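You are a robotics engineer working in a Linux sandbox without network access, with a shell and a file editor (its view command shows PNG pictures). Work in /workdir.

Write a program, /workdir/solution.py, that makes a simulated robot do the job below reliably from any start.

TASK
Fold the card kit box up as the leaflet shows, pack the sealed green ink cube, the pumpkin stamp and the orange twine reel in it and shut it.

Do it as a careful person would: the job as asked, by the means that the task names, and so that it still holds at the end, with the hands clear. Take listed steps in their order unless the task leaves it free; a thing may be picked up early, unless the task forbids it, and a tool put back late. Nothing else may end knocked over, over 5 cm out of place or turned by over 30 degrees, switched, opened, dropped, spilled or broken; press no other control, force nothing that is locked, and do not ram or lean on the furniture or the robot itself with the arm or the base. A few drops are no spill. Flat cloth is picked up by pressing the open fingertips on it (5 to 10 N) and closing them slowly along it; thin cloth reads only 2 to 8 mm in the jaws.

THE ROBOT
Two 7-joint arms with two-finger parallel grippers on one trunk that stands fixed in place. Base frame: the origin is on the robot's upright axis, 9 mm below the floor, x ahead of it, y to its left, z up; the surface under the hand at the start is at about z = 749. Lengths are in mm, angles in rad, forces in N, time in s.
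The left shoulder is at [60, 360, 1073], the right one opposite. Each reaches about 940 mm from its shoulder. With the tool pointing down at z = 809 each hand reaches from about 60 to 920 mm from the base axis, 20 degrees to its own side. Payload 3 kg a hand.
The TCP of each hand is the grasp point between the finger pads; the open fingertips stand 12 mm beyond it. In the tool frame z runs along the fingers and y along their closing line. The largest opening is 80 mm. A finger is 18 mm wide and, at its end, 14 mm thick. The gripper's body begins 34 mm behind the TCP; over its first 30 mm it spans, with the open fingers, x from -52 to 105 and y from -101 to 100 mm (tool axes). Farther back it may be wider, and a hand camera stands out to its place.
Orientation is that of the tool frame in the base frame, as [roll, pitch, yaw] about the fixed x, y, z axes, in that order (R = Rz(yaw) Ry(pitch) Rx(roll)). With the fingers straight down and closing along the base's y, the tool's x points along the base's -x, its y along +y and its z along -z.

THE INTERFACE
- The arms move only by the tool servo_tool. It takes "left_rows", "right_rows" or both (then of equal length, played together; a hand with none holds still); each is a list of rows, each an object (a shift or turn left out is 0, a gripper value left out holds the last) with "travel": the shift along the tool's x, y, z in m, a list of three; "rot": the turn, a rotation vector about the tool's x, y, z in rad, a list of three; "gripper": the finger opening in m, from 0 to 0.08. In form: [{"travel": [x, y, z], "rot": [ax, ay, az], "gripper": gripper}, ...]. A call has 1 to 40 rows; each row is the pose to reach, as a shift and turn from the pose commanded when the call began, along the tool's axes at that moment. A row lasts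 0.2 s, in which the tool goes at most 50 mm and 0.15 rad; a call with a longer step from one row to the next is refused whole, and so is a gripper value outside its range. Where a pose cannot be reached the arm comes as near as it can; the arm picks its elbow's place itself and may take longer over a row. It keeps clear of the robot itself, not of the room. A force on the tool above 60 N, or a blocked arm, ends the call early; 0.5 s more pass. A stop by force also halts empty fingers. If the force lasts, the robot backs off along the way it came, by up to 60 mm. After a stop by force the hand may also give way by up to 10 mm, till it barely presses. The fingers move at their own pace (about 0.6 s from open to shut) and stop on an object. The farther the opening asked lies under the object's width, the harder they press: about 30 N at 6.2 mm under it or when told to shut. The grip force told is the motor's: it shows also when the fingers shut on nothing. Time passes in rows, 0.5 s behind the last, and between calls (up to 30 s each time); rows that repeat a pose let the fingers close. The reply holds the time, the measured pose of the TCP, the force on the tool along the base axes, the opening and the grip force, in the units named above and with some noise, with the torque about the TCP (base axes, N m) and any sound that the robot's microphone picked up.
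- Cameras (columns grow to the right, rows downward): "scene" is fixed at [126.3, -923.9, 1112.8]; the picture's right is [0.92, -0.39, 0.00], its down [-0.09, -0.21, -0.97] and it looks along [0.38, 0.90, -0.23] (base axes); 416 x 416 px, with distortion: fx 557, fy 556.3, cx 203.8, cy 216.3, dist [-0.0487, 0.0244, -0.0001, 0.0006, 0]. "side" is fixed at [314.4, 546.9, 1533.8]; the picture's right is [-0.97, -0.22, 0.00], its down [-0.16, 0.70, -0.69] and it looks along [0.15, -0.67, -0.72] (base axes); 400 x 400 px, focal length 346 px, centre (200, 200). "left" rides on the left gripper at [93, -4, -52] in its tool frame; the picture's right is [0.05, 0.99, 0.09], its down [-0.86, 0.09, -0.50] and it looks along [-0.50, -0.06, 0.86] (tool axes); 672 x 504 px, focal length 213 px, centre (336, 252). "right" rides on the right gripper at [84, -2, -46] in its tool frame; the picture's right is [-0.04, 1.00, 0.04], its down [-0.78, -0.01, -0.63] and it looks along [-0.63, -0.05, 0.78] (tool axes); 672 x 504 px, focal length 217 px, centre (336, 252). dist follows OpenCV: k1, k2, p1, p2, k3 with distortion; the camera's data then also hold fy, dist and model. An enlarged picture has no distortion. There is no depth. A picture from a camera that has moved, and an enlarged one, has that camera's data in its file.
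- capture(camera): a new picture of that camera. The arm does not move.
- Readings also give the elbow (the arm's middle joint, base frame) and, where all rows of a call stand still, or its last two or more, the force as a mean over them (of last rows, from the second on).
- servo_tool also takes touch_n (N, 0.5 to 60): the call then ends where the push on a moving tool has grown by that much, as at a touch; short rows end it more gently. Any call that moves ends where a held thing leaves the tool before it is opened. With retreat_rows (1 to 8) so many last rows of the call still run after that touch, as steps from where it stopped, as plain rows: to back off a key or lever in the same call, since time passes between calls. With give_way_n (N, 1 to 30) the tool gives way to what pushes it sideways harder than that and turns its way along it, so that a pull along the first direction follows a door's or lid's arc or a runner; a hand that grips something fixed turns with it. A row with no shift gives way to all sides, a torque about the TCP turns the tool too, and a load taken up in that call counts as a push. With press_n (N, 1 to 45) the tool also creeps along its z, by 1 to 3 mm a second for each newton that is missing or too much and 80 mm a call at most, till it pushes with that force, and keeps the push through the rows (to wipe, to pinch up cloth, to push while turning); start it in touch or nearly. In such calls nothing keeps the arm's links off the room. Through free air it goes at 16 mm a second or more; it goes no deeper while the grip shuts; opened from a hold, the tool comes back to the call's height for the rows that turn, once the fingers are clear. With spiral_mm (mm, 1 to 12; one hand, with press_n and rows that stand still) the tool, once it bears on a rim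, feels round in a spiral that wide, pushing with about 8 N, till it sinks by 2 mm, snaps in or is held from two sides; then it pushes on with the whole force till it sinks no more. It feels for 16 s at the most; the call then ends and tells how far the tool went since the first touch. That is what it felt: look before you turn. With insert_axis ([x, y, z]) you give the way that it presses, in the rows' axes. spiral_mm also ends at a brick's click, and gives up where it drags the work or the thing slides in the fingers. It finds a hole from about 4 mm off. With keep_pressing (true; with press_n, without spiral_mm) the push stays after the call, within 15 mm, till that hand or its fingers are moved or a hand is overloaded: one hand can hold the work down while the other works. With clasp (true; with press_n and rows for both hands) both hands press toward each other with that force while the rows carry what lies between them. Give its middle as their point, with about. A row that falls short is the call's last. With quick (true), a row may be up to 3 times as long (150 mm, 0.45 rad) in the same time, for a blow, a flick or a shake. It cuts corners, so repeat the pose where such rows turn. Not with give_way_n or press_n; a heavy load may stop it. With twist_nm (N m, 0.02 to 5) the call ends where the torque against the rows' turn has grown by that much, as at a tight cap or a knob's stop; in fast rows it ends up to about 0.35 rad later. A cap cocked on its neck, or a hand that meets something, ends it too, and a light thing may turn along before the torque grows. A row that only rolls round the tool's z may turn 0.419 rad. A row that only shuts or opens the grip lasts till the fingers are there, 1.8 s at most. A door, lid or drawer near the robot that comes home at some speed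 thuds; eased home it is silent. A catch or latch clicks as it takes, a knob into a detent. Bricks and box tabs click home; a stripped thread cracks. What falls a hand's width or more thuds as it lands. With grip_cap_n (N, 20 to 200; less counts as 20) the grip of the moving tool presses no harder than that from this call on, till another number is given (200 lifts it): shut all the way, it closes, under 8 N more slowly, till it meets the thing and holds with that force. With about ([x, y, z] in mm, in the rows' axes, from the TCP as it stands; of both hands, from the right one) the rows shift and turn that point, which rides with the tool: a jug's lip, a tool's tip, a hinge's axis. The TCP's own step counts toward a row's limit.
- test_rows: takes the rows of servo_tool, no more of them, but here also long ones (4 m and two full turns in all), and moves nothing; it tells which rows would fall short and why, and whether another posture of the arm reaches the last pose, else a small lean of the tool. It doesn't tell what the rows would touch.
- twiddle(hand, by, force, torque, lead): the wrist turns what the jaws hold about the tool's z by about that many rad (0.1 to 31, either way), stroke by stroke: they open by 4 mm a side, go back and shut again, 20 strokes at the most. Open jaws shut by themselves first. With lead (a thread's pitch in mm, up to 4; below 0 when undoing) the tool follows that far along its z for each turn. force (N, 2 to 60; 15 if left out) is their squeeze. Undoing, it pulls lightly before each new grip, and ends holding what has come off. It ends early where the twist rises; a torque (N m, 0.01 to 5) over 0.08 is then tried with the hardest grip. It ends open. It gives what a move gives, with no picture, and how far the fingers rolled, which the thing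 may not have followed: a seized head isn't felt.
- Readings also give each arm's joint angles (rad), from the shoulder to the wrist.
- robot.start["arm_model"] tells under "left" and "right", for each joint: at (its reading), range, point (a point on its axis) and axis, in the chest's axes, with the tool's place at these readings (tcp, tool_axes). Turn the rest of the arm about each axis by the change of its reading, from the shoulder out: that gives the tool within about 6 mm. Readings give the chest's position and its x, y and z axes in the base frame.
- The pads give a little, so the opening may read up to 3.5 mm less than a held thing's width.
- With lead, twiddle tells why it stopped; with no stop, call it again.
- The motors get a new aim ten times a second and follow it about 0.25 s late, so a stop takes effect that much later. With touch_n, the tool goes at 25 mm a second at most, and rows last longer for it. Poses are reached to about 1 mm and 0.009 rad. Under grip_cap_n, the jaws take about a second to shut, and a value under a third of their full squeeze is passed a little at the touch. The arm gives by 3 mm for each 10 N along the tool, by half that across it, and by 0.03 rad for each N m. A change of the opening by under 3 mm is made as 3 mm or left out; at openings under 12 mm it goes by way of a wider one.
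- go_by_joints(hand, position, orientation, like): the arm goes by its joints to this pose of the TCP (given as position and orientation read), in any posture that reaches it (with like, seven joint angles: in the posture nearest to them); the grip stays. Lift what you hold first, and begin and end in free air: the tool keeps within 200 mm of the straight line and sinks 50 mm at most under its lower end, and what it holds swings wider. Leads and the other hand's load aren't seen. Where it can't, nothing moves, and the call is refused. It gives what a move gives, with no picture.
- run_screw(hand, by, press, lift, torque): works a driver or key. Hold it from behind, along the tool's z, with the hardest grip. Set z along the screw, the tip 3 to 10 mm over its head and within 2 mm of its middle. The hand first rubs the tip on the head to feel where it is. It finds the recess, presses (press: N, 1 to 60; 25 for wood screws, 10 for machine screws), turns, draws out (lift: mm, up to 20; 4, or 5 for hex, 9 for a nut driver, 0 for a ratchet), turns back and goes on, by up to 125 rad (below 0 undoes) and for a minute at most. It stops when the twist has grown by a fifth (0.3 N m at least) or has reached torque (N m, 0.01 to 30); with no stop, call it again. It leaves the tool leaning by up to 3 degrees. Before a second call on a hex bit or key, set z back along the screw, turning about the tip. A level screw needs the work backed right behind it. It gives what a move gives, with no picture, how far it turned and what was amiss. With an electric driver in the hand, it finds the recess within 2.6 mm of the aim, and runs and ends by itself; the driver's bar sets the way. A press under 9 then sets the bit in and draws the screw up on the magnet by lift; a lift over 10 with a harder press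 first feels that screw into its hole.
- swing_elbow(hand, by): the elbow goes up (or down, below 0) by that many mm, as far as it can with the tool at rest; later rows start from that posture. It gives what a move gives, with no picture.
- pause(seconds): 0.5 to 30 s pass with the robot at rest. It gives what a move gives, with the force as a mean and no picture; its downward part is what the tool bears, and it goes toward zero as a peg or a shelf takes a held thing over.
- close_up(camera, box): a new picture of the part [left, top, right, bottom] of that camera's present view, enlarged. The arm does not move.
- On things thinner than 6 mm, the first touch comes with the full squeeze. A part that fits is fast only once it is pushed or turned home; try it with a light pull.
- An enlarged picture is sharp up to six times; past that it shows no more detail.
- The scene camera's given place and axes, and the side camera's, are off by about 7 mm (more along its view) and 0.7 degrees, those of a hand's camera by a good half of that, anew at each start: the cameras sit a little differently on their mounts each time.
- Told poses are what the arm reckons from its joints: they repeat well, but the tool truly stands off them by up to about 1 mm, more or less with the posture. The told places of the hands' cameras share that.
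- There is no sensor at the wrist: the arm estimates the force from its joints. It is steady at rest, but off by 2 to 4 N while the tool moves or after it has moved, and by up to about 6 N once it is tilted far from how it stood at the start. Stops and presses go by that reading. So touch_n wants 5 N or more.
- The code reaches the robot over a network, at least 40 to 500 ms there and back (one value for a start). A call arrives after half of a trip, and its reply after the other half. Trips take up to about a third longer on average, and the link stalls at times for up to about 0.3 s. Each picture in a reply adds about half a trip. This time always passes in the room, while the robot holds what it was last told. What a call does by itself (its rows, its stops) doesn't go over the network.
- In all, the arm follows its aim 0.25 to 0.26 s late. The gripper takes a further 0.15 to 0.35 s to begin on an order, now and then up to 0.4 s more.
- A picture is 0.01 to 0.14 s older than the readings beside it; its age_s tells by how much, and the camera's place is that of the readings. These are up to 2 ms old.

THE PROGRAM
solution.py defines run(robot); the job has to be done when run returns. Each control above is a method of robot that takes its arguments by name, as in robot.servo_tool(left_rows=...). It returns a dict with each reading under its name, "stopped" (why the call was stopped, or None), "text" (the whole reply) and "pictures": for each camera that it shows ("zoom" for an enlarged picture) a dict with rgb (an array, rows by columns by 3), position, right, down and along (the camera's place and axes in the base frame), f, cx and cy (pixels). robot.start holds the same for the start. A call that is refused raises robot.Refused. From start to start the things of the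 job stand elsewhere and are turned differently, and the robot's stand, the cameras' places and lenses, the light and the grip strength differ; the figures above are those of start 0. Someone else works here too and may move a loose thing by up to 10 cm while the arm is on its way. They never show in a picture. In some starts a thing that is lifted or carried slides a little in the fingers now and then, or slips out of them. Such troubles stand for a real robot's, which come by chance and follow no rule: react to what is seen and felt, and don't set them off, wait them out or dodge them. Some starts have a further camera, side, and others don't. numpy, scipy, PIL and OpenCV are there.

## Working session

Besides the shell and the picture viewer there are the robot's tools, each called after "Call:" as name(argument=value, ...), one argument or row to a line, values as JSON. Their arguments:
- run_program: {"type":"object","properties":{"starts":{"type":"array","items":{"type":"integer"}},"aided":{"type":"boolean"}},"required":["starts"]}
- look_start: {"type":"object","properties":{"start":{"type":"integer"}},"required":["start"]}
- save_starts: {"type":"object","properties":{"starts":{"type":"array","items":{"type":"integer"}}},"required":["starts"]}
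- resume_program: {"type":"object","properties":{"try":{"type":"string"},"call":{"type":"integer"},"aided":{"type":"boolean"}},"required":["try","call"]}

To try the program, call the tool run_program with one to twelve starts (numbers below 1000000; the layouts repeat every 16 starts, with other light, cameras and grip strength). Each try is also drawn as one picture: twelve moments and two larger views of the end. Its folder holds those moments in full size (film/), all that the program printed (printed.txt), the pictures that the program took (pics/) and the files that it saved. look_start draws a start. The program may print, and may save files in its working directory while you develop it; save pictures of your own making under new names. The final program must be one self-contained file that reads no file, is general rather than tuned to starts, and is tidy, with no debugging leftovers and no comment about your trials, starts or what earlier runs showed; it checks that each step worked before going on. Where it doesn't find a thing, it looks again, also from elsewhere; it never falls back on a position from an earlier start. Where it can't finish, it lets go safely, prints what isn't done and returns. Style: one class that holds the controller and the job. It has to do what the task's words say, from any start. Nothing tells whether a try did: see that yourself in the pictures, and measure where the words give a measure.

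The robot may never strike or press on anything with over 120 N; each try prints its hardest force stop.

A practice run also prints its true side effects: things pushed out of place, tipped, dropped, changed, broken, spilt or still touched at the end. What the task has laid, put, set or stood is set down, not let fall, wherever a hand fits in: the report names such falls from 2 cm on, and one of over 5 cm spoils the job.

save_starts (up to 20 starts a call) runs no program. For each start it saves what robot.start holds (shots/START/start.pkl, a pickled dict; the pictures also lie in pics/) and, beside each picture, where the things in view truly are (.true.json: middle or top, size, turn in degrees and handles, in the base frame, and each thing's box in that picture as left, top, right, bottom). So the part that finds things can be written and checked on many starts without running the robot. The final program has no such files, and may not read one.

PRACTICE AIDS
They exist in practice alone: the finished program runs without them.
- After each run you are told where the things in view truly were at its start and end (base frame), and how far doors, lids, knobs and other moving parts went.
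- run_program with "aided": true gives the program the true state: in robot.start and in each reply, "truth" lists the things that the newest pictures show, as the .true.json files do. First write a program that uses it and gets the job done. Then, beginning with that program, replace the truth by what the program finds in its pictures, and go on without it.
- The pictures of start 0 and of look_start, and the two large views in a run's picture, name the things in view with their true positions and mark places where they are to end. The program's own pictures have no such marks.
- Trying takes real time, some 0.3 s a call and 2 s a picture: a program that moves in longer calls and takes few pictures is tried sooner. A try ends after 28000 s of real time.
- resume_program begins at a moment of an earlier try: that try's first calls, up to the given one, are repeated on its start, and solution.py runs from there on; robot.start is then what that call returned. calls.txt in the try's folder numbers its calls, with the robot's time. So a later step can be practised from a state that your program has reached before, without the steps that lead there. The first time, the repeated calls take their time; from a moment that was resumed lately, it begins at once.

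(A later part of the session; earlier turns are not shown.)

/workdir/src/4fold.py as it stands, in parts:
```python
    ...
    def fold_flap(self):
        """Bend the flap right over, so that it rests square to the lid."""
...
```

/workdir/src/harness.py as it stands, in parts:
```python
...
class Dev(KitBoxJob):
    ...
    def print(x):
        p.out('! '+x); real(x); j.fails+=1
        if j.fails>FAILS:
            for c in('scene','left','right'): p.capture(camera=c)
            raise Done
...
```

Call:
run_program(
  starts=[16,17,24,25,26,28],
  aided=true,
)

```text
start 16: the program ran to its end; ended at 403 s after 236 calls; force stops 1, the hardest at 60 N; side effects: kit box right back ear is still touched; kit box left side is still touched; kit box inner is still touched; picture: runs/074_start16/film.png
truly, at the start (base frame, mm): card kit box middle [541.0, -25.0, 750.0], turned 88.0 degrees; sealed green ink cube middle [331.0, -232.0, 762.0], turned -106.0 degrees; card kit box inside top [539.0, -25.0, 752.0], turned 88.0 degrees; pumpkin stamp middle [395.0, -218.0, 765.0], turned 114.0 degrees; orange twine reel middle [465.0, -275.0, 766.0], turned -67.0 degrees; kit goods tray middle [404.0, -236.0, 754.0], turned 66.0 degrees; card kit box right lid wing middle [372.0, 68.0, 750.0], turned to 0.0 degrees (shut 90.0, open 0.0); card kit box right back ear middle [458.0, 75.0, 750.0], turned to 0.0 degrees (shut 90.0, open 0.0); card kit box lid middle [372.0, -19.0, 750.0], turned to -0.0 degrees (shut 90.0, open 0.0); card kit box back wall middle [454.0, -22.0, 750.0], turned to -0.0 degrees (shut 90.0, open 0.0); card kit box left side middle [537.0, -122.0, 750.0], turned to 0.0 degrees (shut 90.0, open 0.0); card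 kit box left back ear middle [451.0, -119.0, 750.0], turned to 0.0 degrees (shut 90.0, open 0.0); card kit box lid flap middle [294.0, -16.0, 750.0], turned to 0.0 degrees (shut 90.0, open 0.0); card kit box right side middle [544.0, 72.0, 750.0], turned to 0.0 degrees (shut 90.0, open 0.0); card kit box left front ear middle [626.0, -126.0, 750.0], turned to -0.0 degrees (shut 90.0, open 0.0); card kit box left lid wing middle [366.0, -106.0, 750.0], turned to 0.0 degrees (shut 90.0, open 0.0)
truly, at the end (base frame, mm): card kit box middle [522.0, 203.0, 750.0], turned 32.0 degrees; sealed green ink cube middle [331.0, -232.0, 762.0], turned -106.0 degrees; card kit box inside top [521.0, 204.0, 752.0], turned 32.0 degrees; pumpkin stamp middle [395.0, -218.0, 765.0], turned 114.0 degrees; orange twine reel middle [465.0, -275.0, 766.0], turned -67.0 degrees; card kit box right back ear middle [543.0, 309.0, 776.0], turned to 46.2 degrees (shut 90.0, open 0.0); card kit box left front ear middle [506.0, 104.0, 778.0], turned to 59.8 degrees (shut 90.0, open 0.0); card kit box left side middle [449.0, 158.0, 769.0], turned to 64.1 degrees (shut 90.0, open 0.0); card kit box front wall middle [566.0, 132.0, 763.0], turned to 37.9 degrees (shut 90.0, open 0.0); card kit box inner wall middle [571.0, 125.0, 799.0], turned to 53.8 degrees (shut 90.0, open 0.0); card kit box back wall middle [476.0, 277.0, 750.0], turned to 0.0 degrees (shut 90.0, open 0.0); card kit box wall top middle [575.0, 117.0, 779.0], turned to 27.2 degrees (shut 90.0, open 0.0); card kit box right lid wing middle [506.0, 395.0, 750.0], turned to 0.1 degrees (shut 90.0, open 0.0); card kit box right side middle [597.0, 249.0, 767.0], turned to 56.5 degrees (shut 90.0, open 0.0); card kit box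 lid middle [433.0, 347.0, 750.0], turned to 0.0 degrees (shut 90.0, open 0.0); card kit box left back ear middle [425.0, 232.0, 777.0], turned to 57.2 degrees (shut 90.0, open 0.0)
truly, parts that move: card kit box right lid wing turns from 90 (shut) to 0 (open) degrees: 0 at the start, 0 to 0.1 on the way, 0.1 at the end; card kit box right back ear turns from 90 (shut) to 0 (open) degrees: 0 at the start, 0 to 110.6 on the way, 46.2 at the end; card kit box lid turns from 90 (shut) to 0 (open) degrees: -0 at the start, -0.3 to 1.1 on the way, 0 at the end; card kit box back wall turns from 90 (shut) to 0 (open) degrees: -0 at the start, -0.6 to 1.1 on the way, 0 at the end; card kit box left side turns from 90 (shut) to 0 (open) degrees: 0 at the start, 0 to 113.5 on the way, 64.1 at the end; card kit box left back ear turns from 90 (shut) to 0 (open) degrees: 0 at the start, 0 to 108.3 on the way, 57.2 at the end; card kit box lid flap turns from 90 (shut) to 0 (open) degrees: 0 at the start, 0 to 0.3 on the way, 0.3 at the end; card kit box right side turns from 90 (shut) to 0 (open) degrees: 0 at the start, 0 to 116.5 on the way, 56.5 at the end
fold_front: the tabs did not click into their slots
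fold_front: stopped in row 2 (left hand): the force on the tool passed its limit at 60 N (the readings are from after the stop); the commanded pose is now the measured one

start 17: the program ran to its end; ended at 391 s after 222 calls; force stops 0; side effects: none; picture: runs/074_start17/film.png
truly, at the start (base frame, mm): card kit box middle [438.0, 200.0, 737.0], turned 0.0 degrees; sealed green ink cube middle [403.0, -104.0, 750.0], turned -125.0 degrees; card kit box inside top [438.0, 202.0, 738.0], turned 0.0 degrees; pumpkin stamp middle [492.0, -105.0, 751.0], turned 155.0 degrees; orange twine reel middle [568.0, -84.0, 752.0], turned -177.0 degrees; card kit box right side middle [535.0, 199.0, 737.0], turned to 0.0 degrees (shut 90.0, open 0.0); card kit box right back ear middle [535.0, 286.0, 737.0], turned to 0.0 degrees (shut 90.0, open 0.0); card kit box back wall middle [438.0, 287.0, 737.0], turned to -0.0 degrees (shut 90.0, open 0.0); card kit box right front ear middle [535.0, 111.0, 737.0], turned to -0.0 degrees (shut 90.0, open 0.0); card kit box front wall middle [438.0, 113.0, 737.0], turned to -0.0 degrees (shut 90.0, open 0.0); card kit box wall top middle [438.0, 89.0, 737.0], turned to -0.0 degrees (shut 90.0, open 0.0); card kit box inner wall middle [437.0, 65.0, 737.0], turned to 0.0 degrees (shut 90.0, open 0.0); card kit box left side middle [341.0, 200.0, 737.0], turned to 0.0 degrees (shut 90.0, open 0.0); kit goods tray middle [489.0, -88.0, 741.0], turned -98.0 degrees; card kit box left back ear middle [342.0, 287.0, 737.0], turned to 0.0 degrees (shut 90.0, open 0.0); card kit box right lid wing middle [526.0, 371.0, 737.0], turned to 0.0 degrees (shut 90.0, open 0.0)
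truly, at the end (base frame, mm): card kit box middle [512.0, 268.0, 737.0], turned 0.0 degrees; sealed green ink cube middle [403.0, -104.0, 750.0], turned -125.0 degrees; card kit box inside top [512.0, 270.0, 738.0], turned 0.0 degrees; pumpkin stamp middle [492.0, -105.0, 751.0], turned 155.0 degrees; orange twine reel middle [568.0, -84.0, 752.0], turned -177.0 degrees; card kit box inner wall middle [512.0, 193.0, 785.0], turned to 70.1 degrees (shut 90.0, open 0.0); card kit box wall top middle [512.0, 175.0, 772.0], turned to 30.5 degrees (shut 90.0, open 0.0); card kit box front wall middle [512.0, 189.0, 753.0], turned to 51.2 degrees (shut 90.0, open 0.0); card kit box left front ear middle [452.0, 197.0, 764.0], turned to 72.6 degrees (shut 90.0, open 0.0); card kit box lid middle [511.0, 437.0, 737.0], turned to -0.2 degrees (shut 90.0, open 0.0); card kit box back wall middle [511.0, 355.0, 737.0], turned to 0.1 degrees (shut 90.0, open 0.0); card kit box right front ear middle [605.0, 197.0, 764.0], turned to 70.0 degrees (shut 90.0, open 0.0); card kit box left back ear middle [447.0, 343.0, 763.0], turned to 60.0 degrees (shut 90.0, open 0.0); card kit box left lid wing middle [424.0, 440.0, 737.0], turned to 0.3 degrees (shut 90.0, open 0.0); card kit box right lid wing middle [598.0, 440.0, 737.0], turned to 1.3 degrees (shut 90.0, open 0.0); card kit box left side middle [428.0, 268.0, 756.0], turned to 70.9 degrees (shut 90.0, open 0.0)
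truly, parts that move: card kit box right side turns from 90 (shut) to 0 (open) degrees: 0 at the start, 0 to 114.9 on the way, 9.1 at the end; card kit box right back ear turns from 90 (shut) to 0 (open) degrees: 0 at the start, 0 to 111.3 on the way, 31.8 at the end; card kit box back wall turns from 90 (shut) to 0 (open) degrees: -0 at the start, -1.3 to 2.3 on the way, 0.1 at the end; card kit box right front ear turns from 90 (shut) to 0 (open) degrees: -0 at the start, -0 to 130.8 on the way, 70 at the end; card kit box front wall turns from 90 (shut) to 0 (open) degrees: -0 at the start, -0 to 90.9 on the way, 51.2 at the end; card kit box wall top turns from 90 (shut) to 0 (open) degrees: -0 at the start, -1.5 to 58 on the way, 30.5 at the end; card kit box inner wall turns from 90 (shut) to 0 (open) degrees: 0 at the start, -6.5 to 125.6 on the way, 70.1 at the end; card kit box left side turns from 90 (shut) to 0 (open) degrees: 0 at the start, 0 to 118 on the way, 70.9 at the end
fold_front: the tabs did not click into their slots
fold_front: the tabs did not click into their slots

start 24: the program ran to its end; ended at 503 s after 283 calls; force stops 3, the hardest at 80 N; side effects: kit box right back ear is still touched; picture: runs/074_start24/film.png
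truly, at the start (base frame, mm): card kit box middle [489.0, 222.0, 734.0], turned 147.0 degrees; sealed green ink cube middle [346.0, -113.0, 748.0], turned 110.0 degrees; card kit box inside top [488.0, 221.0, 735.0], turned 147.0 degrees; pumpkin stamp middle [431.0, -100.0, 749.0], turned 163.0 degrees; orange twine reel middle [527.0, -76.0, 750.0], turned 121.0 degrees; card kit box wall top middle [549.0, 315.0, 734.0], turned to -0.0 degrees (shut 90.0, open 0.0); card kit box front wall middle [536.0, 295.0, 734.0], turned to -0.0 degrees (shut 90.0, open 0.0); card kit box inner wall middle [562.0, 335.0, 734.0], turned to 0.0 degrees (shut 90.0, open 0.0); card kit box left front ear middle [618.0, 244.0, 734.0], turned to -0.0 degrees (shut 90.0, open 0.0); card kit box left side middle [570.0, 169.0, 734.0], turned to 0.0 degrees (shut 90.0, open 0.0); card kit box right front ear middle [456.0, 349.0, 734.0], turned to -0.0 degrees (shut 90.0, open 0.0); kit box leaflet middle [840.0, 238.0, 865.0], turned -101.0 degrees; card kit box right side middle [407.0, 275.0, 734.0], turned to 0.0 degrees (shut 90.0, open 0.0); card kit box back wall middle [441.0, 149.0, 734.0], turned to -0.0 degrees (shut 90.0, open 0.0); kit goods tray middle [442.0, -103.0, 738.0], turned -77.0 degrees; card kit box left back ear middle [523.0, 97.0, 734.0], turned to 0.0 degrees (shut 90.0, open 0.0)
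truly, at the end (base frame, mm): card kit box middle [510.0, 253.0, 745.0], turned 50.0 degrees; sealed green ink cube middle [346.0, -113.0, 748.0], turned 110.0 degrees; card kit box inside top [508.0, 255.0, 746.0], turned 50.0 degrees; pumpkin stamp middle [431.0, -100.0, 749.0], turned 163.0 degrees; orange twine reel middle [527.0, -76.0, 750.0], turned 121.0 degrees; card kit box left side middle [453.0, 189.0, 763.0], turned to 62.1 degrees (shut 90.0, open 0.0); card kit box right back ear middle [489.0, 365.0, 753.0], turned to 23.4 degrees (shut 90.0, open 0.0); card kit box left front ear middle [523.0, 155.0, 785.0], turned to 53.3 degrees (shut 90.0, open 0.0); card kit box right side middle [560.0, 319.0, 764.0], turned to 73.9 degrees (shut 90.0, open 0.0); card kit box left back ear middle [406.0, 251.0, 760.0], turned to 60.5 degrees (shut 90.0, open 0.0); card kit box back wall middle [443.0, 308.0, 734.0], turned to 9.4 degrees (shut 90.0, open 0.0); card kit box right lid wing middle [433.0, 430.0, 734.0], turned to 0.1 degrees (shut 90.0, open 0.0); card kit box front wall middle [572.0, 202.0, 770.0], turned to 34.1 degrees (shut 90.0, open 0.0); card kit box wall top middle [585.0, 191.0, 786.0], turned to 3.2 degrees (shut 90.0, open 0.0); card kit box lid middle [380.0, 361.0, 734.0], turned to 0.1 degrees (shut 90.0, open 0.0); card kit box inner wall middle [597.0, 181.0, 804.0], turned to 3.9 degrees (shut 90.0, open 0.0)
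truly, parts that move: card kit box wall top turns from 90 (shut) to 0 (open) degrees: -0 at the start, -1.5 to 15 on the way, 3.2 at the end; card kit box front wall turns from 90 (shut) to 0 (open) degrees: -0 at the start, -0 to 83.6 on the way, 34.1 at the end; card kit box inner wall turns from 90 (shut) to 0 (open) degrees: 0 at the start, -7.3 to 32.5 on the way, 3.9 at the end; card kit box left front ear turns from 90 (shut) to 0 (open) degrees: -0 at the start, -0 to 113.9 on the way, 53.3 at the end; card kit box left side turns from 90 (shut) to 0 (open) degrees: 0 at the start, 0 to 116.1 on the way, 62.1 at the end; card kit box right front ear turns from 90 (shut) to 0 (open) degrees: -0 at the start, -2.3 to 113.3 on the way, 60.8 at the end; card kit box right side turns from 90 (shut) to 0 (open) degrees: 0 at the start, 0 to 115.1 on the way, 73.9 at the end; card kit box back wall turns from 90 (shut) to 0 (open) degrees: -0 at the start, -0 to 15 on the way, 9.4 at the end
lay_out: stopped in row 6 (left hand): the force on the tool passed its limit at 80 N (the readings are from after the stop); the commanded pose is now the measured one
fold_ears: the far front ear stands at -2 degrees
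fold_front: stopped in row 3 (left hand): the force on the tool passed its limit at 69 N (the readings are from after the stop); the commanded pose is now the measured one
fold_front: stopped in row 3 (left hand): the force on the tool passed its limit at 65 N (the readings are from after the stop); the commanded pose is now the measured one

start 25: the program ran to its end; ended at 275 s after 150 calls; force stops 0; side effects: none; picture: runs/074_start25/film.png
truly, at the start (base frame, mm): card kit box middle [621.0, 130.0, 736.0], turned -90.0 degrees; sealed green ink cube middle [604.0, -118.0, 748.0], turned -161.0 degrees; card kit box inside top [623.0, 130.0, 737.0], turned -90.0 degrees; pumpkin stamp middle [670.0, -144.0, 750.0], turned 156.0 degrees; orange twine reel middle [737.0, -171.0, 751.0], turned -106.0 degrees; card kit box left front ear middle [533.0, 228.0, 736.0], turned to -0.0 degrees (shut 90.0, open 0.0); card kit box front wall middle [534.0, 131.0, 736.0], turned to -0.0 degrees (shut 90.0, open 0.0); card kit box wall top middle [510.0, 131.0, 736.0], turned to -0.0 degrees (shut 90.0, open 0.0); card kit box inner wall middle [486.0, 131.0, 736.0], turned to 0.0 degrees (shut 90.0, open 0.0); card kit box left side middle [622.0, 227.0, 736.0], turned to 0.0 degrees (shut 90.0, open 0.0); card kit box right front ear middle [532.0, 34.0, 736.0], turned to -0.0 degrees (shut 90.0, open 0.0); card kit box right side middle [620.0, 33.0, 736.0], turned to 0.0 degrees (shut 90.0, open 0.0); card kit box left back ear middle [708.0, 227.0, 736.0], turned to 0.0 degrees (shut 90.0, open 0.0); card kit box back wall middle [708.0, 130.0, 736.0], turned to -0.0 degrees (shut 90.0, open 0.0); card kit box right back ear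 middle [707.0, 33.0, 736.0], turned to 0.0 degrees (shut 90.0, open 0.0); card kit box left lid wing middle [793.0, 216.0, 736.0], turned to 0.0 degrees (shut 90.0, open 0.0)
truly, at the end (base frame, mm): card kit box middle [480.0, 288.0, 736.0], turned 11.0 degrees; sealed green ink cube middle [604.0, -118.0, 748.0], turned -161.0 degrees; card kit box inside top [480.0, 290.0, 737.0], turned 11.0 degrees; pumpkin stamp middle [670.0, -144.0, 750.0], turned 156.0 degrees; orange twine reel middle [737.0, -171.0, 751.0], turned -106.0 degrees; card kit box back wall middle [464.0, 374.0, 736.0], turned to -0.0 degrees (shut 90.0, open 0.0); card kit box left back ear middle [369.0, 356.0, 736.0], turned to 0.0 degrees (shut 90.0, open 0.0); card kit box right back ear middle [560.0, 391.0, 736.0], turned to 0.0 degrees (shut 90.0, open 0.0); card kit box left side middle [385.0, 271.0, 736.0], turned to 0.1 degrees (shut 90.0, open 0.0); card kit box right side middle [576.0, 306.0, 736.0], turned to -0.0 degrees (shut 90.0, open 0.0); card kit box lid middle [449.0, 455.0, 736.0], turned to 0.0 degrees (shut 90.0, open 0.0); card kit box front wall middle [496.0, 203.0, 736.0], turned to -0.0 degrees (shut 90.0, open 0.0); card kit box left lid wing middle [363.0, 441.0, 736.0], turned to 0.0 degrees (shut 90.0, open 0.0); card kit box right lid wing middle [534.0, 473.0, 736.0], turned to -0.0 degrees (shut 90.0, open 0.0); card kit box wall top middle [501.0, 179.0, 736.0], turned to -0.0 degrees (shut 90.0, open 0.0); card kit box left front ear middle [401.0, 183.0, 736.0], turned to 0.0 degrees (shut 90.0, open 0.0)
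truly, parts that move: card kit box left front ear turns from 90 (shut) to 0 (open) degrees: -0 at the start, -0 to -0 on the way, 0 at the end; card kit box front wall turns from 90 (shut) to 0 (open) degrees: -0 at the start, -0 to -0 on the way, -0 at the end; card kit box wall top turns from 90 (shut) to 0 (open) degrees: -0 at the start, -0 to -0 on the way, -0 at the end; card kit box inner wall turns from 90 (shut) to 0 (open) degrees: 0 at the start, 0 to 0 on the way, -0 at the end; card kit box left side turns from 90 (shut) to 0 (open) degrees: 0 at the start, 0 to 0.1 on the way, 0.1 at the end; card kit box right front ear turns from 90 (shut) to 0 (open) degrees: -0 at the start, -0 to -0 on the way, 0 at the end; card kit box right side turns from 90 (shut) to 0 (open) degrees: 0 at the start, 0 to 0 on the way, -0 at the end; card kit box left back ear turns from 90 (shut) to 0 (open) degrees: 0 at the start, 0 to 0 on the way, 0 at the end
lay_out: there is no room to slide the blank
lay_out: there is no room to slide the blank

start 26: the program ran to its end; ended at 932 s after 490 calls; force stops 1, the hardest at 84 N; side effects: none; picture: runs/074_start26/film.png
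truly, at the start (base frame, mm): card kit box middle [600.0, 180.0, 747.0], turned 26.0 degrees; sealed green ink cube middle [521.0, -90.0, 762.0], turned 108.0 degrees; card kit box inside top [600.0, 182.0, 749.0], turned 26.0 degrees; pumpkin stamp middle [598.0, -62.0, 762.0], turned -78.0 degrees; orange twine reel middle [657.0, -84.0, 763.0], turned -161.0 degrees; card kit box left lid wing middle [446.0, 295.0, 747.0], turned to 0.0 degrees (shut 90.0, open 0.0); card kit box left back ear middle [475.0, 215.0, 747.0], turned to 0.0 degrees (shut 90.0, open 0.0); card kit box lid middle [525.0, 332.0, 747.0], turned to -0.0 degrees (shut 90.0, open 0.0); card kit box back wall middle [562.0, 258.0, 747.0], turned to -0.0 degrees (shut 90.0, open 0.0); card kit box lid flap middle [491.0, 401.0, 747.0], turned to 0.0 degrees (shut 90.0, open 0.0); card kit box left side middle [513.0, 137.0, 747.0], turned to 0.0 degrees (shut 90.0, open 0.0); card kit box right lid wing middle [602.0, 373.0, 747.0], turned to 0.0 degrees (shut 90.0, open 0.0); kit goods tray middle [608.0, -76.0, 752.0], turned 88.0 degrees; card kit box right back ear middle [649.0, 301.0, 747.0], turned to 0.0 degrees (shut 90.0, open 0.0); card kit box right side middle [688.0, 223.0, 747.0], turned to 0.0 degrees (shut 90.0, open 0.0); card kit box left front ear middle [553.0, 57.0, 747.0], turned to -0.0 degrees (shut 90.0, open 0.0)
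truly, at the end (base frame, mm): card kit box middle [524.0, 138.0, 747.0], turned -7.0 degrees; sealed green ink cube middle [528.0, 173.0, 760.0], turned 174.0 degrees; card kit box inside top [524.0, 140.0, 749.0], turned -7.0 degrees; pumpkin stamp middle [483.0, 137.0, 761.0], turned -8.0 degrees; orange twine reel middle [562.0, 134.0, 762.0], turned 128.0 degrees; card kit box lid flap middle [520.0, 104.0, 854.0], turned to 93.2 degrees (shut 90.0, open 0.0); card kit box wall top middle [516.0, 75.0, 789.0], turned to 81.5 degrees (shut 90.0, open 0.0); card kit box front wall middle [516.0, 72.0, 768.0], turned to 89.3 degrees (shut 90.0, open 0.0); card kit box inner wall middle [517.0, 79.0, 769.0], turned to 97.3 degrees (shut 90.0, open 0.0); card kit box lid middle [527.0, 161.0, 828.0], turned to 55.0 degrees (shut 90.0, open 0.0); card kit box right front ear middle [567.0, 69.0, 769.0], turned to 89.5 degrees (shut 90.0, open 0.0); card kit box left front ear middle [465.0, 81.0, 769.0], turned to 89.8 degrees (shut 90.0, open 0.0); card kit box right lid wing middle [598.0, 140.0, 818.0], turned to 84.1 degrees (shut 90.0, open 0.0); card kit box left lid wing middle [452.0, 158.0, 818.0], turned to 83.8 degrees (shut 90.0, open 0.0); card kit box right side middle [601.0, 129.0, 768.0], turned to 88.4 degrees (shut 90.0, open 0.0); card kit box left side middle [447.0, 147.0, 768.0], turned to 88.2 degrees (shut 90.0, open 0.0)
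truly, parts that move: card kit box left lid wing turns from 90 (shut) to 0 (open) degrees: 0 at the start, 0 to 92.5 on the way, 83.8 at the end; card kit box left back ear turns from 90 (shut) to 0 (open) degrees: 0 at the start, 0 to 160.9 on the way, 90 at the end; card kit box lid turns from 90 (shut) to 0 (open) degrees: -0 at the start, -0.1 to 65.8 on the way, 55 at the end; card kit box back wall turns from 90 (shut) to 0 (open) degrees: -0 at the start, -0.4 to 91.1 on the way, 85.1 at the end; card kit box lid flap turns from 90 (shut) to 0 (open) degrees: 0 at the start, -2.4 to 171.1 on the way, 93.2 at the end; card kit box left side turns from 90 (shut) to 0 (open) degrees: 0 at the start, 0 to 117.4 on the way, 88.2 at the end; card kit box right lid wing turns from 90 (shut) to 0 (open) degrees: 0 at the start, 0 to 96.8 on the way, 84.1 at the end; card kit box right back ear turns from 90 (shut) to 0 (open) degrees: 0 at the start, 0 to 162.4 on the way, 89 at the end
lay_out: stopped in row 7 (left hand): the force on the tool passed its limit at 84 N (the readings are from after the stop); the commanded pose is now the measured one
fold_front: the front wall is not between the fingers
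shut: a wing came down on a wall
shut: the lid sprang open again

start 28: the program ran to its end; ended at 445 s after 269 calls; force stops 0; side effects: kit box lid is still touched; picture: runs/074_start28/film.png
truly, at the start (base frame, mm): card kit box middle [564.0, 126.0, 745.0], turned -39.0 degrees; sealed green ink cube middle [609.0, -121.0, 758.0], turned 119.0 degrees; card kit box inside top [565.0, 127.0, 747.0], turned -39.0 degrees; pumpkin stamp middle [561.0, -209.0, 760.0], turned 137.0 degrees; orange twine reel middle [514.0, -264.0, 760.0], turned -36.0 degrees; kit goods tray middle [567.0, -196.0, 749.0], turned -24.0 degrees; card kit box back wall middle [619.0, 194.0, 745.0], turned to -0.0 degrees (shut 90.0, open 0.0); card kit box right back ear middle [694.0, 133.0, 745.0], turned to 0.0 degrees (shut 90.0, open 0.0); card kit box lid middle [670.0, 258.0, 745.0], turned to -0.0 degrees (shut 90.0, open 0.0); card kit box right side middle [640.0, 65.0, 745.0], turned to 0.0 degrees (shut 90.0, open 0.0); card kit box right lid wing middle [740.0, 206.0, 745.0], turned to 0.0 degrees (shut 90.0, open 0.0); card kit box left back ear middle [542.0, 254.0, 745.0], turned to 0.0 degrees (shut 90.0, open 0.0); card kit box left side middle [488.0, 186.0, 745.0], turned to 0.0 degrees (shut 90.0, open 0.0); card kit box left lid wing middle [603.0, 315.0, 745.0], turned to 0.0 degrees (shut 90.0, open 0.0); card kit box front wall middle [510.0, 58.0, 745.0], turned to -0.0 degrees (shut 90.0, open 0.0); card kit box lid flap middle [718.0, 319.0, 745.0], turned to 0.0 degrees (shut 90.0, open 0.0)
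truly, at the end (base frame, mm): card kit box middle [522.0, 128.0, 760.0], turned -1.0 degrees; sealed green ink cube middle [609.0, -121.0, 758.0], turned 119.0 degrees; card kit box inside top [522.0, 130.0, 761.0], turned -1.0 degrees; pumpkin stamp middle [561.0, -209.0, 760.0], turned 137.0 degrees; orange twine reel middle [514.0, -264.0, 760.0], turned -36.0 degrees; card kit box lid middle [524.0, 296.0, 745.0], turned to 0.6 degrees (shut 90.0, open 0.0); card kit box back wall middle [523.0, 214.0, 745.0], turned to 11.8 degrees (shut 90.0, open 0.0); card kit box lid flap middle [525.0, 370.0, 754.0], turned to 34.5 degrees (shut 90.0, open 0.0); card kit box right back ear middle [577.0, 195.0, 766.0], turned to 85.9 degrees (shut 90.0, open 0.0); card kit box left back ear middle [469.0, 196.0, 766.0], turned to 86.0 degrees (shut 90.0, open 0.0); card kit box right lid wing middle [612.0, 297.0, 745.0], turned to 0.2 degrees (shut 90.0, open 0.0); card kit box left lid wing middle [437.0, 299.0, 745.0], turned to 0.2 degrees (shut 90.0, open 0.0); card kit box right side middle [599.0, 131.0, 780.0], turned to 88.5 degrees (shut 90.0, open 0.0); card kit box left side middle [445.0, 133.0, 780.0], turned to 88.5 degrees (shut 90.0, open 0.0); card kit box inner wall middle [522.0, 74.0, 794.0], turned to 100.3 degrees (shut 90.0, open 0.0); card kit box wall top middle [522.0, 75.0, 814.0], turned to 78.5 degrees (shut 90.0, open 0.0)
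truly, parts that move: card kit box back wall turns from 90 (shut) to 0 (open) degrees: -0 at the start, -0.3 to 11.8 on the way, 11.8 at the end; card kit box right back ear turns from 90 (shut) to 0 (open) degrees: 0 at the start, 0 to 160.9 on the way, 85.9 at the end; card kit box lid turns from 90 (shut) to 0 (open) degrees: -0 at the start, -0 to 12.6 on the way, 0.6 at the end; card kit box right side turns from 90 (shut) to 0 (open) degrees: 0 at the start, 0 to 113.4 on the way, 88.5 at the end; card kit box right lid wing turns from 90 (shut) to 0 (open) degrees: 0 at the start, 0 to 0.2 on the way, 0.2 at the end; card kit box left back ear turns from 90 (shut) to 0 (open) degrees: 0 at the start, 0 to 161.2 on the way, 86 at the end; card kit box left side turns from 90 (shut) to 0 (open) degrees: 0 at the start, 0 to 115 on the way, 88.5 at the end; card kit box left lid wing turns from 90 (shut) to 0 (open) degrees: 0 at the start, 0 to 0.2 on the way, 0.2 at the end
fold_lid_rims: stopped in row 4 (left hand): the arm was blocked (forearm on something outside); the commanded pose is now the measured one
fold_lid_rims: stopped in row 4 (left hand): the arm was blocked; the commanded pose is now the measured one
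```

```bash
cd /workdir && cat > tmp/s <<'E'
#!/bin/bash
# tmp/s RUN START from_regex n : n lines from first match
echo "== $2"; grep -m1 -A $4 -E "$3" /workdir/runs/$1_start$2/log.txt | sed -E 's/ (cube|stamp|reel)\[[^]]*\]//g; s/\(the readings.*//; s/the force on the tool passed its limit//; s/ w-?[0-9]\.[0-9]//g; s/^([0-9]+ [a-z]{3,6})[a-z_]*:[0-9]+/\1/; s/([0-9])\.[0-9]?([] ])/\1\2/g' | cut -c1-${W:-130}
E
chmod +x tmp/s; for s in 16 17; do tmp/s 074 $s 'pull_far' 16 | grep -v -E 'press|hold'; done; grep -B5 -A3 -m1 'stopped in row 3' runs/074_start24/log.txt | cut -c1-140
```

```text
== 16
182 pull l[51 27 18] F[2 1 31] g56 | Rs=88 Rfe=83 fw=39
~ locate q1.00 err[0 -0 -0] wt=19/3 iw=0/12
184 roll H31 r[-82 -141 48] F[1 0 1] g79 | iw=14 box[520 141 750 0 0]
185 roll H31 r[-84 -71 51] F[1 -3 0] g80 | Rfe=89 Lfe=85 fw=82 wt=4 iw=16
186 roll H32 r[-48 -62 54] F[-6 -7 0] g80 | Rs=90 Ls=91 Lfe=90 fw=91 wt=7 iw=22
187 roll H32 r[-40 -25 44] F[-4 -4 6] g80 | wt=58 iw=52
188 releas l[50 27 26] F[0 2 -3] g56 |
189 releas l[57 37 75] F[-1 -1 -1] g56 | Rs=87 wt=60 box[522 142 750 1 0]
193 lock H21 r[ 3 -73 53] F[0 3 2] g80 | fw=85 wt=66
194 lock H21 r[ 2 -53 47] F[-1 -2 4] g32 | Rs=85 Rfe=92 Lfe=92 fw=88
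195 lock H21 r[ 3 -54 22] F[1 1 3] g28 | Rfe=89 Lfe=89 wt=63 iw=88
196 releas l[-0 162 16] F[-2 2 0] g60 | wt=60 iw=90
! stopped in row 1 (right hand): the held thing left the tool; the commanded pose is now the measured one
197 releas r[ 1 -54 21] F[-1 0 0] g28 |
== 17
143 pull l[48 26 19] F[4 3 34] g56 | Rs=89 Rfe=85 fw=40
~ locate q0.98 err[0 1 0] wt=19/2 iw=0/11
145 roll H35 r[-82 -143 49] F[1 -6 6] g80 | Rfe=83 fw=24 wt=7 iw=30
146 roll H35 r[-83 -70 53] F[4 -3 4] g80 | Rfe=84 Lfe=78 fw=40 wt=13 iw=87
147 roll H35 r[-50 -60 54] F[-3 -4 3] g80 | Ls=86 Lfe=82 fw=44 wt=10 iw=91
148 roll H34 r[-41 -25 42] F[-2 -2 4] g80 | Rfe=89 Lfe=89 fw=86 iw=105
149 releas l[49 24 26] F[2 1 0] g56 | Ls=88 Rfe=86 Lfe=84 fw=44 wt=1 iw=53 box[471 174 740 2 3]
150 releas l[59 35 76] F[-1 0 0] g56 | Rs=70 Ls=76 Rfe=68 Lfe=73 box[484 181 769 6 19]
154 lock H28 r[ 2 -73 52] F[2 -1 0] g80 | Ls=63 Lfe=60 fw=35
155 lock H28 r[ 1 -52 46] F[2 -1 -1] g32 | fw=38
156 lock H28 r[ 5 -57 25] F[ 7 -11 8] g28 | Lfe=54 fw=16 wt=12 iw=62
157 releas l[-1 162 22] F[0 -1 0] g60 | Rs=10 fw=13 wt=7 iw=68 box[435 232 737 41 0]
158 releas l[-3 162 87] F[0 1 1] g60 | Rs=18 wt=5 box[437 233 738 39 1]
159 lock r[ 1 -62 22] F[1 -1 3] g28 |
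255 crease_front_wall:903 H34 r[-24.9 -131.5 20.2] F[-2 -1 1] g60.1 w-1.0 |
256 crease_front_wall:904 H34 r[-25. -119.2 42.5] F[-1 1 0] g10.4 w-1.0 | fw=26 wt=9 iw=19
257 crease_front_wall:907 H32 r[-24.7 -119.6 42.4] F[0 5 1] g2.9 w-1.0 | fw=21 wt=14 iw=32 box[503 182 734 3 0]
258 crease_front_wall:910 H38 r[-25.2 -74. 83.3] F[-2 -4 -10] g2.9 w-0.9 | Rs=56 Ls=57 Rfe=86 Lfe=86 fw=84 wt=-2 iw=-7 bw=5 box[503 181 739 
259 crease_front_wall:912 r[-24.3 -78.9 82.5] F[-1 -1 0] g40.0 w-0.9 | Rfe=66 Lfe=67 fw=55 wt=4 iw=4 bw=0 box[501 197 734 2 0]
! stopped in row 3 (left hand): the force on the tool passed its limit at 69 N (the readings are from after the stop); the commanded pose is
! fold_front: stopped in row 3 (left hand): the force on the tool passed its limit at 69 N (the readings are from after the stop); the comma
260 release:307 r[-24.6 -79.4 89.8] F[-1 0 -3] g40.0 w-0.9 |
261 release:307 l[59.3 27. 27.4] F[0 0 0] g79.9 w-1.2 | Rfe=61 Lfe=61 fw=44 box[500 206 734 1 0]
```

```bash
cd /workdir && tmp/s 074 16 '^198 ' 14; tmp/s 074 28 'roll_inner' 22 | grep -E 'wt=|iw=|heard'; grep -B4 -m1 'not between' runs/074_start26/log.txt | cut -c1-140;  grep -B14 -m1 'pull_far' runs/074_start16/log.txt | grep -E 'wt=|iw=' | cut -c1-150
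```

```text
== 16
198 releas l[-0 162 23] F[-4 0 -2] g60 |
199 releas l[-2 163 87] F[0 1 -2] g60 | Ls=86
200 lock r[ 1 -62 22] F[0 0 0] g28 |
201 lock r[ 1 -62 22] F[1 0 -1] g9 | Rs=87 fw=90 wt=62 iw=117 box[522 150 755 0 0]
202 lock r[ 1 -62 16] F[-6 -9 24] g9 | box[522 150 750 0 0]
203 lock r[ 0 -62 16] F[-1 0 1] g9 |
204 lock r[ 1 -62 22] F[0 -1 -2] g28 | Rs=85 fw=88 wt=49 iw=98 box[522 141 754 0 1]
205 lock r[ 1 -62 21] F[0 -1 -2] g10 | fw=91 wt=54 iw=123 box[522 149 756 0 1]
206 lock r[ 1 -62 14] F[-4 -5 19] g9 | Rs=87 wt=58 iw=120 box[522 150 750 0 0]
207 lock r[ 0 -61 14] F[0 0 1] g9 |
208 lock r[ 1 -62 22] F[0 1 -2] g28 | Rs=85 fw=88 wt=48 iw=99 box[522 141 756 0 1]
209 lock r[ 1 -63 22] F[0 1 -3] g12 | fw=91 iw=123 box[522 147 757 0 1]
210 lock r[ 1 -62 14] F[-5 -8 21] g10 | Rs=87 wt=56 iw=120 box[522 149 750 0 0]
211 lock r[ 0 -62 14] F[0 0 0] g10 |
212 lock r[ 0 -62 15] F[-1 1 1] g40 | Rs=80 Ls=80 Rfe=84 Lfe=84 fw=70 wt=32 iw=75 box[521 143 750 0 0]
178 roll H35 r[-85 -70 52] F[2 -3 1] g80 | Rfe=89 Lfe=86 fw=84 iw=16
179 roll H34 r[-48 -62 54] F[-4 -6 0] g80 | Ls=89 Lfe=90 fw=91 wt=7 iw=23
180 roll H35 r[-39 -25 44] F[-1 -3 8] g80 | wt=61 iw=49
182 releas l[58 35 74] F[2 -4 0] g55 | wt=63 iw=47
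186 lock H26 r[ 2 -73 53] F[1 2 3] g80 | fw=85 wt=71
187 lock H25 r[ 2 -53 47] F[-1 -3 5] g33 | Rs=86 Rfe=94 Lfe=94 fw=89 wt=67
188 lock H25 r[ 2 -55 24] F[1 -3 7] g28 | Rs=88 wt=81 iw=68
190 releas l[-2 163 87] F[2 -1 0] g59 | Rfe=91 Lfe=91 wt=84 box[523 140 745 2 0]
194 lock r[ 2 -62 22] F[1 1 4] g9 | wt=72 iw=108 box[523 149 745 2 0]
195 lock r[ 2 -62 16] F[-3 -2 25] g9 | wt=80 iw=100
! heard: click, click
209 pry:837 H36 r[-25.3 -132.4 20.4] F[-1 2 1] g60.1 w-1.0 |
210 crease_front_wall:903 H35 r[-25.5 -131.4 20.] F[-1 0 1] g60.1 w-1.0 |
211 crease_front_wall:904 H35 r[-25.8 -119.6 43.1] F[0 1 -1] g9.2 w-1.0 |
212 crease_front_wall:907 H35 r[-25.7 -121.6 42.4] F[0 1 0] g0.0 w-1.0 |
! fold_front: the front wall is not between the fingers
173 pry:832 H32 r[-25.5 -113.8 46.3] F[-5 -13 6] g62.0 w-0.9 | wt=15 iw=30
174 pry:834 H33 r[-25.6 -131.4 35.3] F[-1 1 0] g60.0 w-1.0 | wt=0 iw=10
177 crease_front_wall:904 H32 r[-24.8 -120.7 44.1] F[0 -4 2] g10.0 w-1.0 | fw=6 wt=11 iw=58
178 crease_front_wall:907 H32 r[-24.8 -124.9 42.5] F[-3 -8 0] g2.8 w-1.0 | iw=55
179 crease_front_wall:910 H32 r[-25.5 -74.1 85.4] F[-1 -4 2] g2.8 w-0.9 | Rs=55 Ls=54 Rfe=88 Lfe=88 fw=88 wt=-1 iw=-8
180 crease_front_wall:912 H32 r[-25.1 -81.4 83.2] F[0 0 -2] g39.8 w-0.9 | Rfe=70 Lfe=70 fw=60 wt=3 iw=12
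```

```bash
cd /workdir && tmp/s 074 26 '^18[4] ' 14; grep -h -B2 'stopped in row' runs/074_start2[46]/log.txt | grep -B1 -A1 -E 'push_b|feel|surv' | cut -c1-120; tmp/s 074 28 'fold_flap' 2; grep -E '^~ plan|^~ calib' runs/074_start25/log.txt | cut -c1-150 | tail -4;  grep -B12 -m1 'ear stands' runs/074_start24/log.txt | grep fold_ears | head -3 | cut -c1-140
```

```text
== 26
184 pry H34 r[-25 -135 74] F[0 0 1] g60 |
185 pry H35 r[-25 -135 22] F[1 2 0] g60 |
186 feel H34 r[-25 -134 15] F[1 0 8] g60 |
187 pry H34 r[-25 -132 16] F[1 -1 1] g60 |
188 pry H34 r[-24 -126 15] F[0 -6 2] g60 |
189 pry H34 r[-25 -124 15] F[-2 -11 4] g61 | box[524 178 747 2 0]
190 pry H34 r[-25 -123 15] F[-3 -11 3] g61 |
191 pry H35 r[-25 -106 45] F[0 0 2] g60 | box[524 180 747 1 0]
192 pry H35 r[-25 -131 34] F[-1 1 1] g60 |
193 pry H36 r[-25 -135 22] F[0 1 1] g60 |
194 feel H35 r[-25 -135 15] F[-1 0 8] g60 |
195 pry H35 r[-24 -132 15] F[-1 -1 4] g60 |
196 pry H35 r[-25 -124 15] F[0 -2 3] g60 |
197 pry H35 r[-25 -122 15] F[-2 -11 5] g61 |
198 pry H35 r[-25 -122 15] F[-3 -14 6] g61 |
69 feel:313 l[-120.2 180.9 12.1] F[1 0 17] g30.2 w1.8 |
70 push_blank:757 l[-97.8 187.9 12.1] F[-1 -2 1] g30.6 w1.5 | box[498 171 734 10 0]
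! stopped in row 6 (left hand): the force on the tool passed its limit at 80 N (the readings are from after the stop); t
--
--
39 push_blank:753 l[-120.7 180.3 19.1] F[-1 -1 2] g30.0 w0.1 |
40 feel:313 l[-120.2 179.5 12.5] F[1 -2 2] g30.0 w0.1 |
! stopped in row 7 (left hand): the force on the tool passed its limit at 84 N (the readings are from after the stop); t
== 28
255 fold l[-0 281 72] F[2 -1 1] g49 |
! the left forearm leant on something, up to 28 N
! stopped in row 4 (left hand): the arm was blocked (forearm on something outside); the commanded pose is now the measured one
~ plan (542+130j) [(105.3, 181, 134, 3)]
~ plan (542+130j) [(105.3, 181, 134, 3), (117, -42, -112, 3), (105.3, 181, 134, 3), (0, 263.5, 28, 3), (0, 263.5, 0, 162)]
~ plan (542+130j) [(117, -42, -112, 3)]
~ plan (542+130j) [(0, -157.5, -28, 3)]
199 fold_ears:867 H27 r[117.3 -94.5 34.6] F[-2 -1 1] g0.0 w-1.1 | Rs=29 Rfe=-2
200 fold_ears:868 H27 r[49.2 -65.4 42.1] F[-1 -1 0] g0.0 w-0.9 | Rs=47
201 fold_ears:870 H27 r[ 39.3 -107.6 87.3] F[-1 0 -1] g0.0 w-0.8 |
```

```bash
cd /workdir
grep -B22 -m1 'ear stands' runs/074_start24/log.txt | grep -E 'Rs=|box\[|locate|fold_ears' | head -5 | cut -c1-130; grep '^#' runs/074_start28/log.txt | sed -E 's/ call.*elbow/ /' | tr '\n' ' '; echo
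python3 - <<'E'
import re,glob,numpy as np
for f in sorted(glob.glob('/workdir/runs/07[234]*/log.txt')):
    L=open(f).read().split('\n# 1 ')[0].split('\n'); box=None; o=[]
    for i,l in enumerate(L):
        m=re.search(r'box\[([^]]*)\]',l)
        if m: box=np.array(m[1].split(),float)
        if l.startswith('~ plan'):
            try: a,b=[np.array(re.search(r' l\[([^]]*)\]',L[i+k])[1].split(),float) for k in(3,4)]
            except Exception: continue
            t=np.exp(1j*np.radians(box[3])); p=complex(*box[:2])+t*complex(*b[:2])-(60+360j); d=t*complex(*(b-a)[:2])
            if abs(d)>3: print(int(abs(p)),'%.1f'%((d/abs(d)/(p/abs(p))).real),'%.1f'%(b[2]-a[2]),'STOP'*L[i+5].startswith('! stop'),file=open('/tmp/pp','a'))
E
sort -n /tmp/pp | awk '{printf "%s:%s:%s%s ",$1,$2,$3,$4}'; rm /tmp/pp
```

```text
187 fold_ears:867 l[-120. 93.3 34.2] F[0 0 2] g0.0 w-1.5 H28 |
188 fold_ears:868 l[-49.6 65.6 42.9] F[-1 1 2] g0.0 w-1.3 H27 | Ls=71 Lbe=114
189 fold_ears:870 l[-40.8 107. 87.] F[0 -1 0] g0.0 w-1.2 H27 | Ls=62 Lbe=61
~ locate q1.00 err[0.2 -0.1 -0.2]
# 4 fold_ears('right',) call 194 t357 elbow573
# 0 lay_out() 0 # 1 fold_side(-1,) 549 # 2 fold_side(1,) 544 # 3 fold_ears('left',) 544 # 4 fold_ears('right',) 542 # 5 fold_front() 536 # 6 tuck_back_ears() 559 # 7 crease_back_wall() 532 # 8 fold_lid_rims() 570 # end t445 elbow621 
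275:-0.3:0.0 277:-0.5:1.8 282:-0.4:0.5 283:-0.6:0.7 287:-0.9:1.1 295:0.8:0.0STOP 304:-0.9:0.3 305:-0.4:0.6 307:-0.4:3.0 313:-0.9:0.1 313:0.9:0.7 313:0.9:1.1 323:0.6:2.0 324:0.9:1.5 326:0.9:1.3 344:0.8:1.4 344:0.9:0.1STOP 347:0.6:1.4 347:0.8:1.6 349:0.9:0.3 350:0.5:1.2 350:0.9:2.9 351:0.9:3.3 352:-0.3:0.3 352:0.9:0.6 355:0.5:1.0 355:0.8:1.9 357:0.1:-0.3 357:0.5:1.7 367:-0.3:0.4 371:-0.4:1.1 379:0.5:1.2 382:1.0:1.0 388:0.9:1.3 390:0.7:0.5 392:0.9:1.9 395:0.6:1.7 400:-0.4:0.9 402:-0.4:1.2 406:0.5:1.0 421:-0.2:1.3 421:-1.0:0.8 423:-0.2:1.4 423:0.6:1.7 435:-0.0:1.1 441:0.5:1.1 443:0.1:1.4 443:0.1:1.8 451:-0.0:1.8 457:-0.5:1.5 462:-0.1:0.6 466:-0.5:0.4 469:0.5:2.3 475:0.6:1.5 485:0.1:0.7 490:0.9:0.9 495:0.1:1.6 499:0.3:2.0 502:-0.4:1.5 503:-0.4:1.1 503:-0.4:1.7 507:-0.8:1.2 508:0.2:1.3 509:-0.9:1.2 519:-0.0:1.2 520:-0.1:0.9 520:-1.0:2.1 521:-1.0:0.9 524:-0.1:1.9 524:0.2:1.3 525:0.0:1.0 526:-1.0:0.8 528:-0.6:1.5 533:-0.0:0.3 534:-1.0:0.6 534:0.3:0.9 535:-1.0:1.3 540:-0.5:1.4 541:-1.0:1.2 542:-1.0:1.8 546:-1.0:1.0 548:-1.0:1.4 550:-0.6:1.9 554:-1.0:1.3 557:0.2:1.0 560:-0.9:0.1 560:-1.0:2.3 566:-0.9:1.7 567:-0.8:0.8 568:-0.9:1.8 570:0.5:0.7 574:-0.9:-0.2 576:-0.4:0.4 576:-0.4:2.3 579:-0.9:0.2 581:-0.8:1.3 581:-0.9:0.2 583:-0.9:1.4 583:0.4:1.3 585:0.2:1.2 586:0.4:1.0 588:-0.9:1.9 591:-0.5:0.5 594:-0.6:1.3 602:-0.1:1.0 604:-0.6:1.2 619:-0.6:0.3 627:-0.7:1.3 631:-0.8:1.3 631:-0.8:1.8 642:-0.4:1.6 650:-0.2:0.5 658:-0.9:1.7 672:-0.7:1.3 680:-0.6:1.3 685:-0.9:1.8 687:-0.9:2.3 
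```

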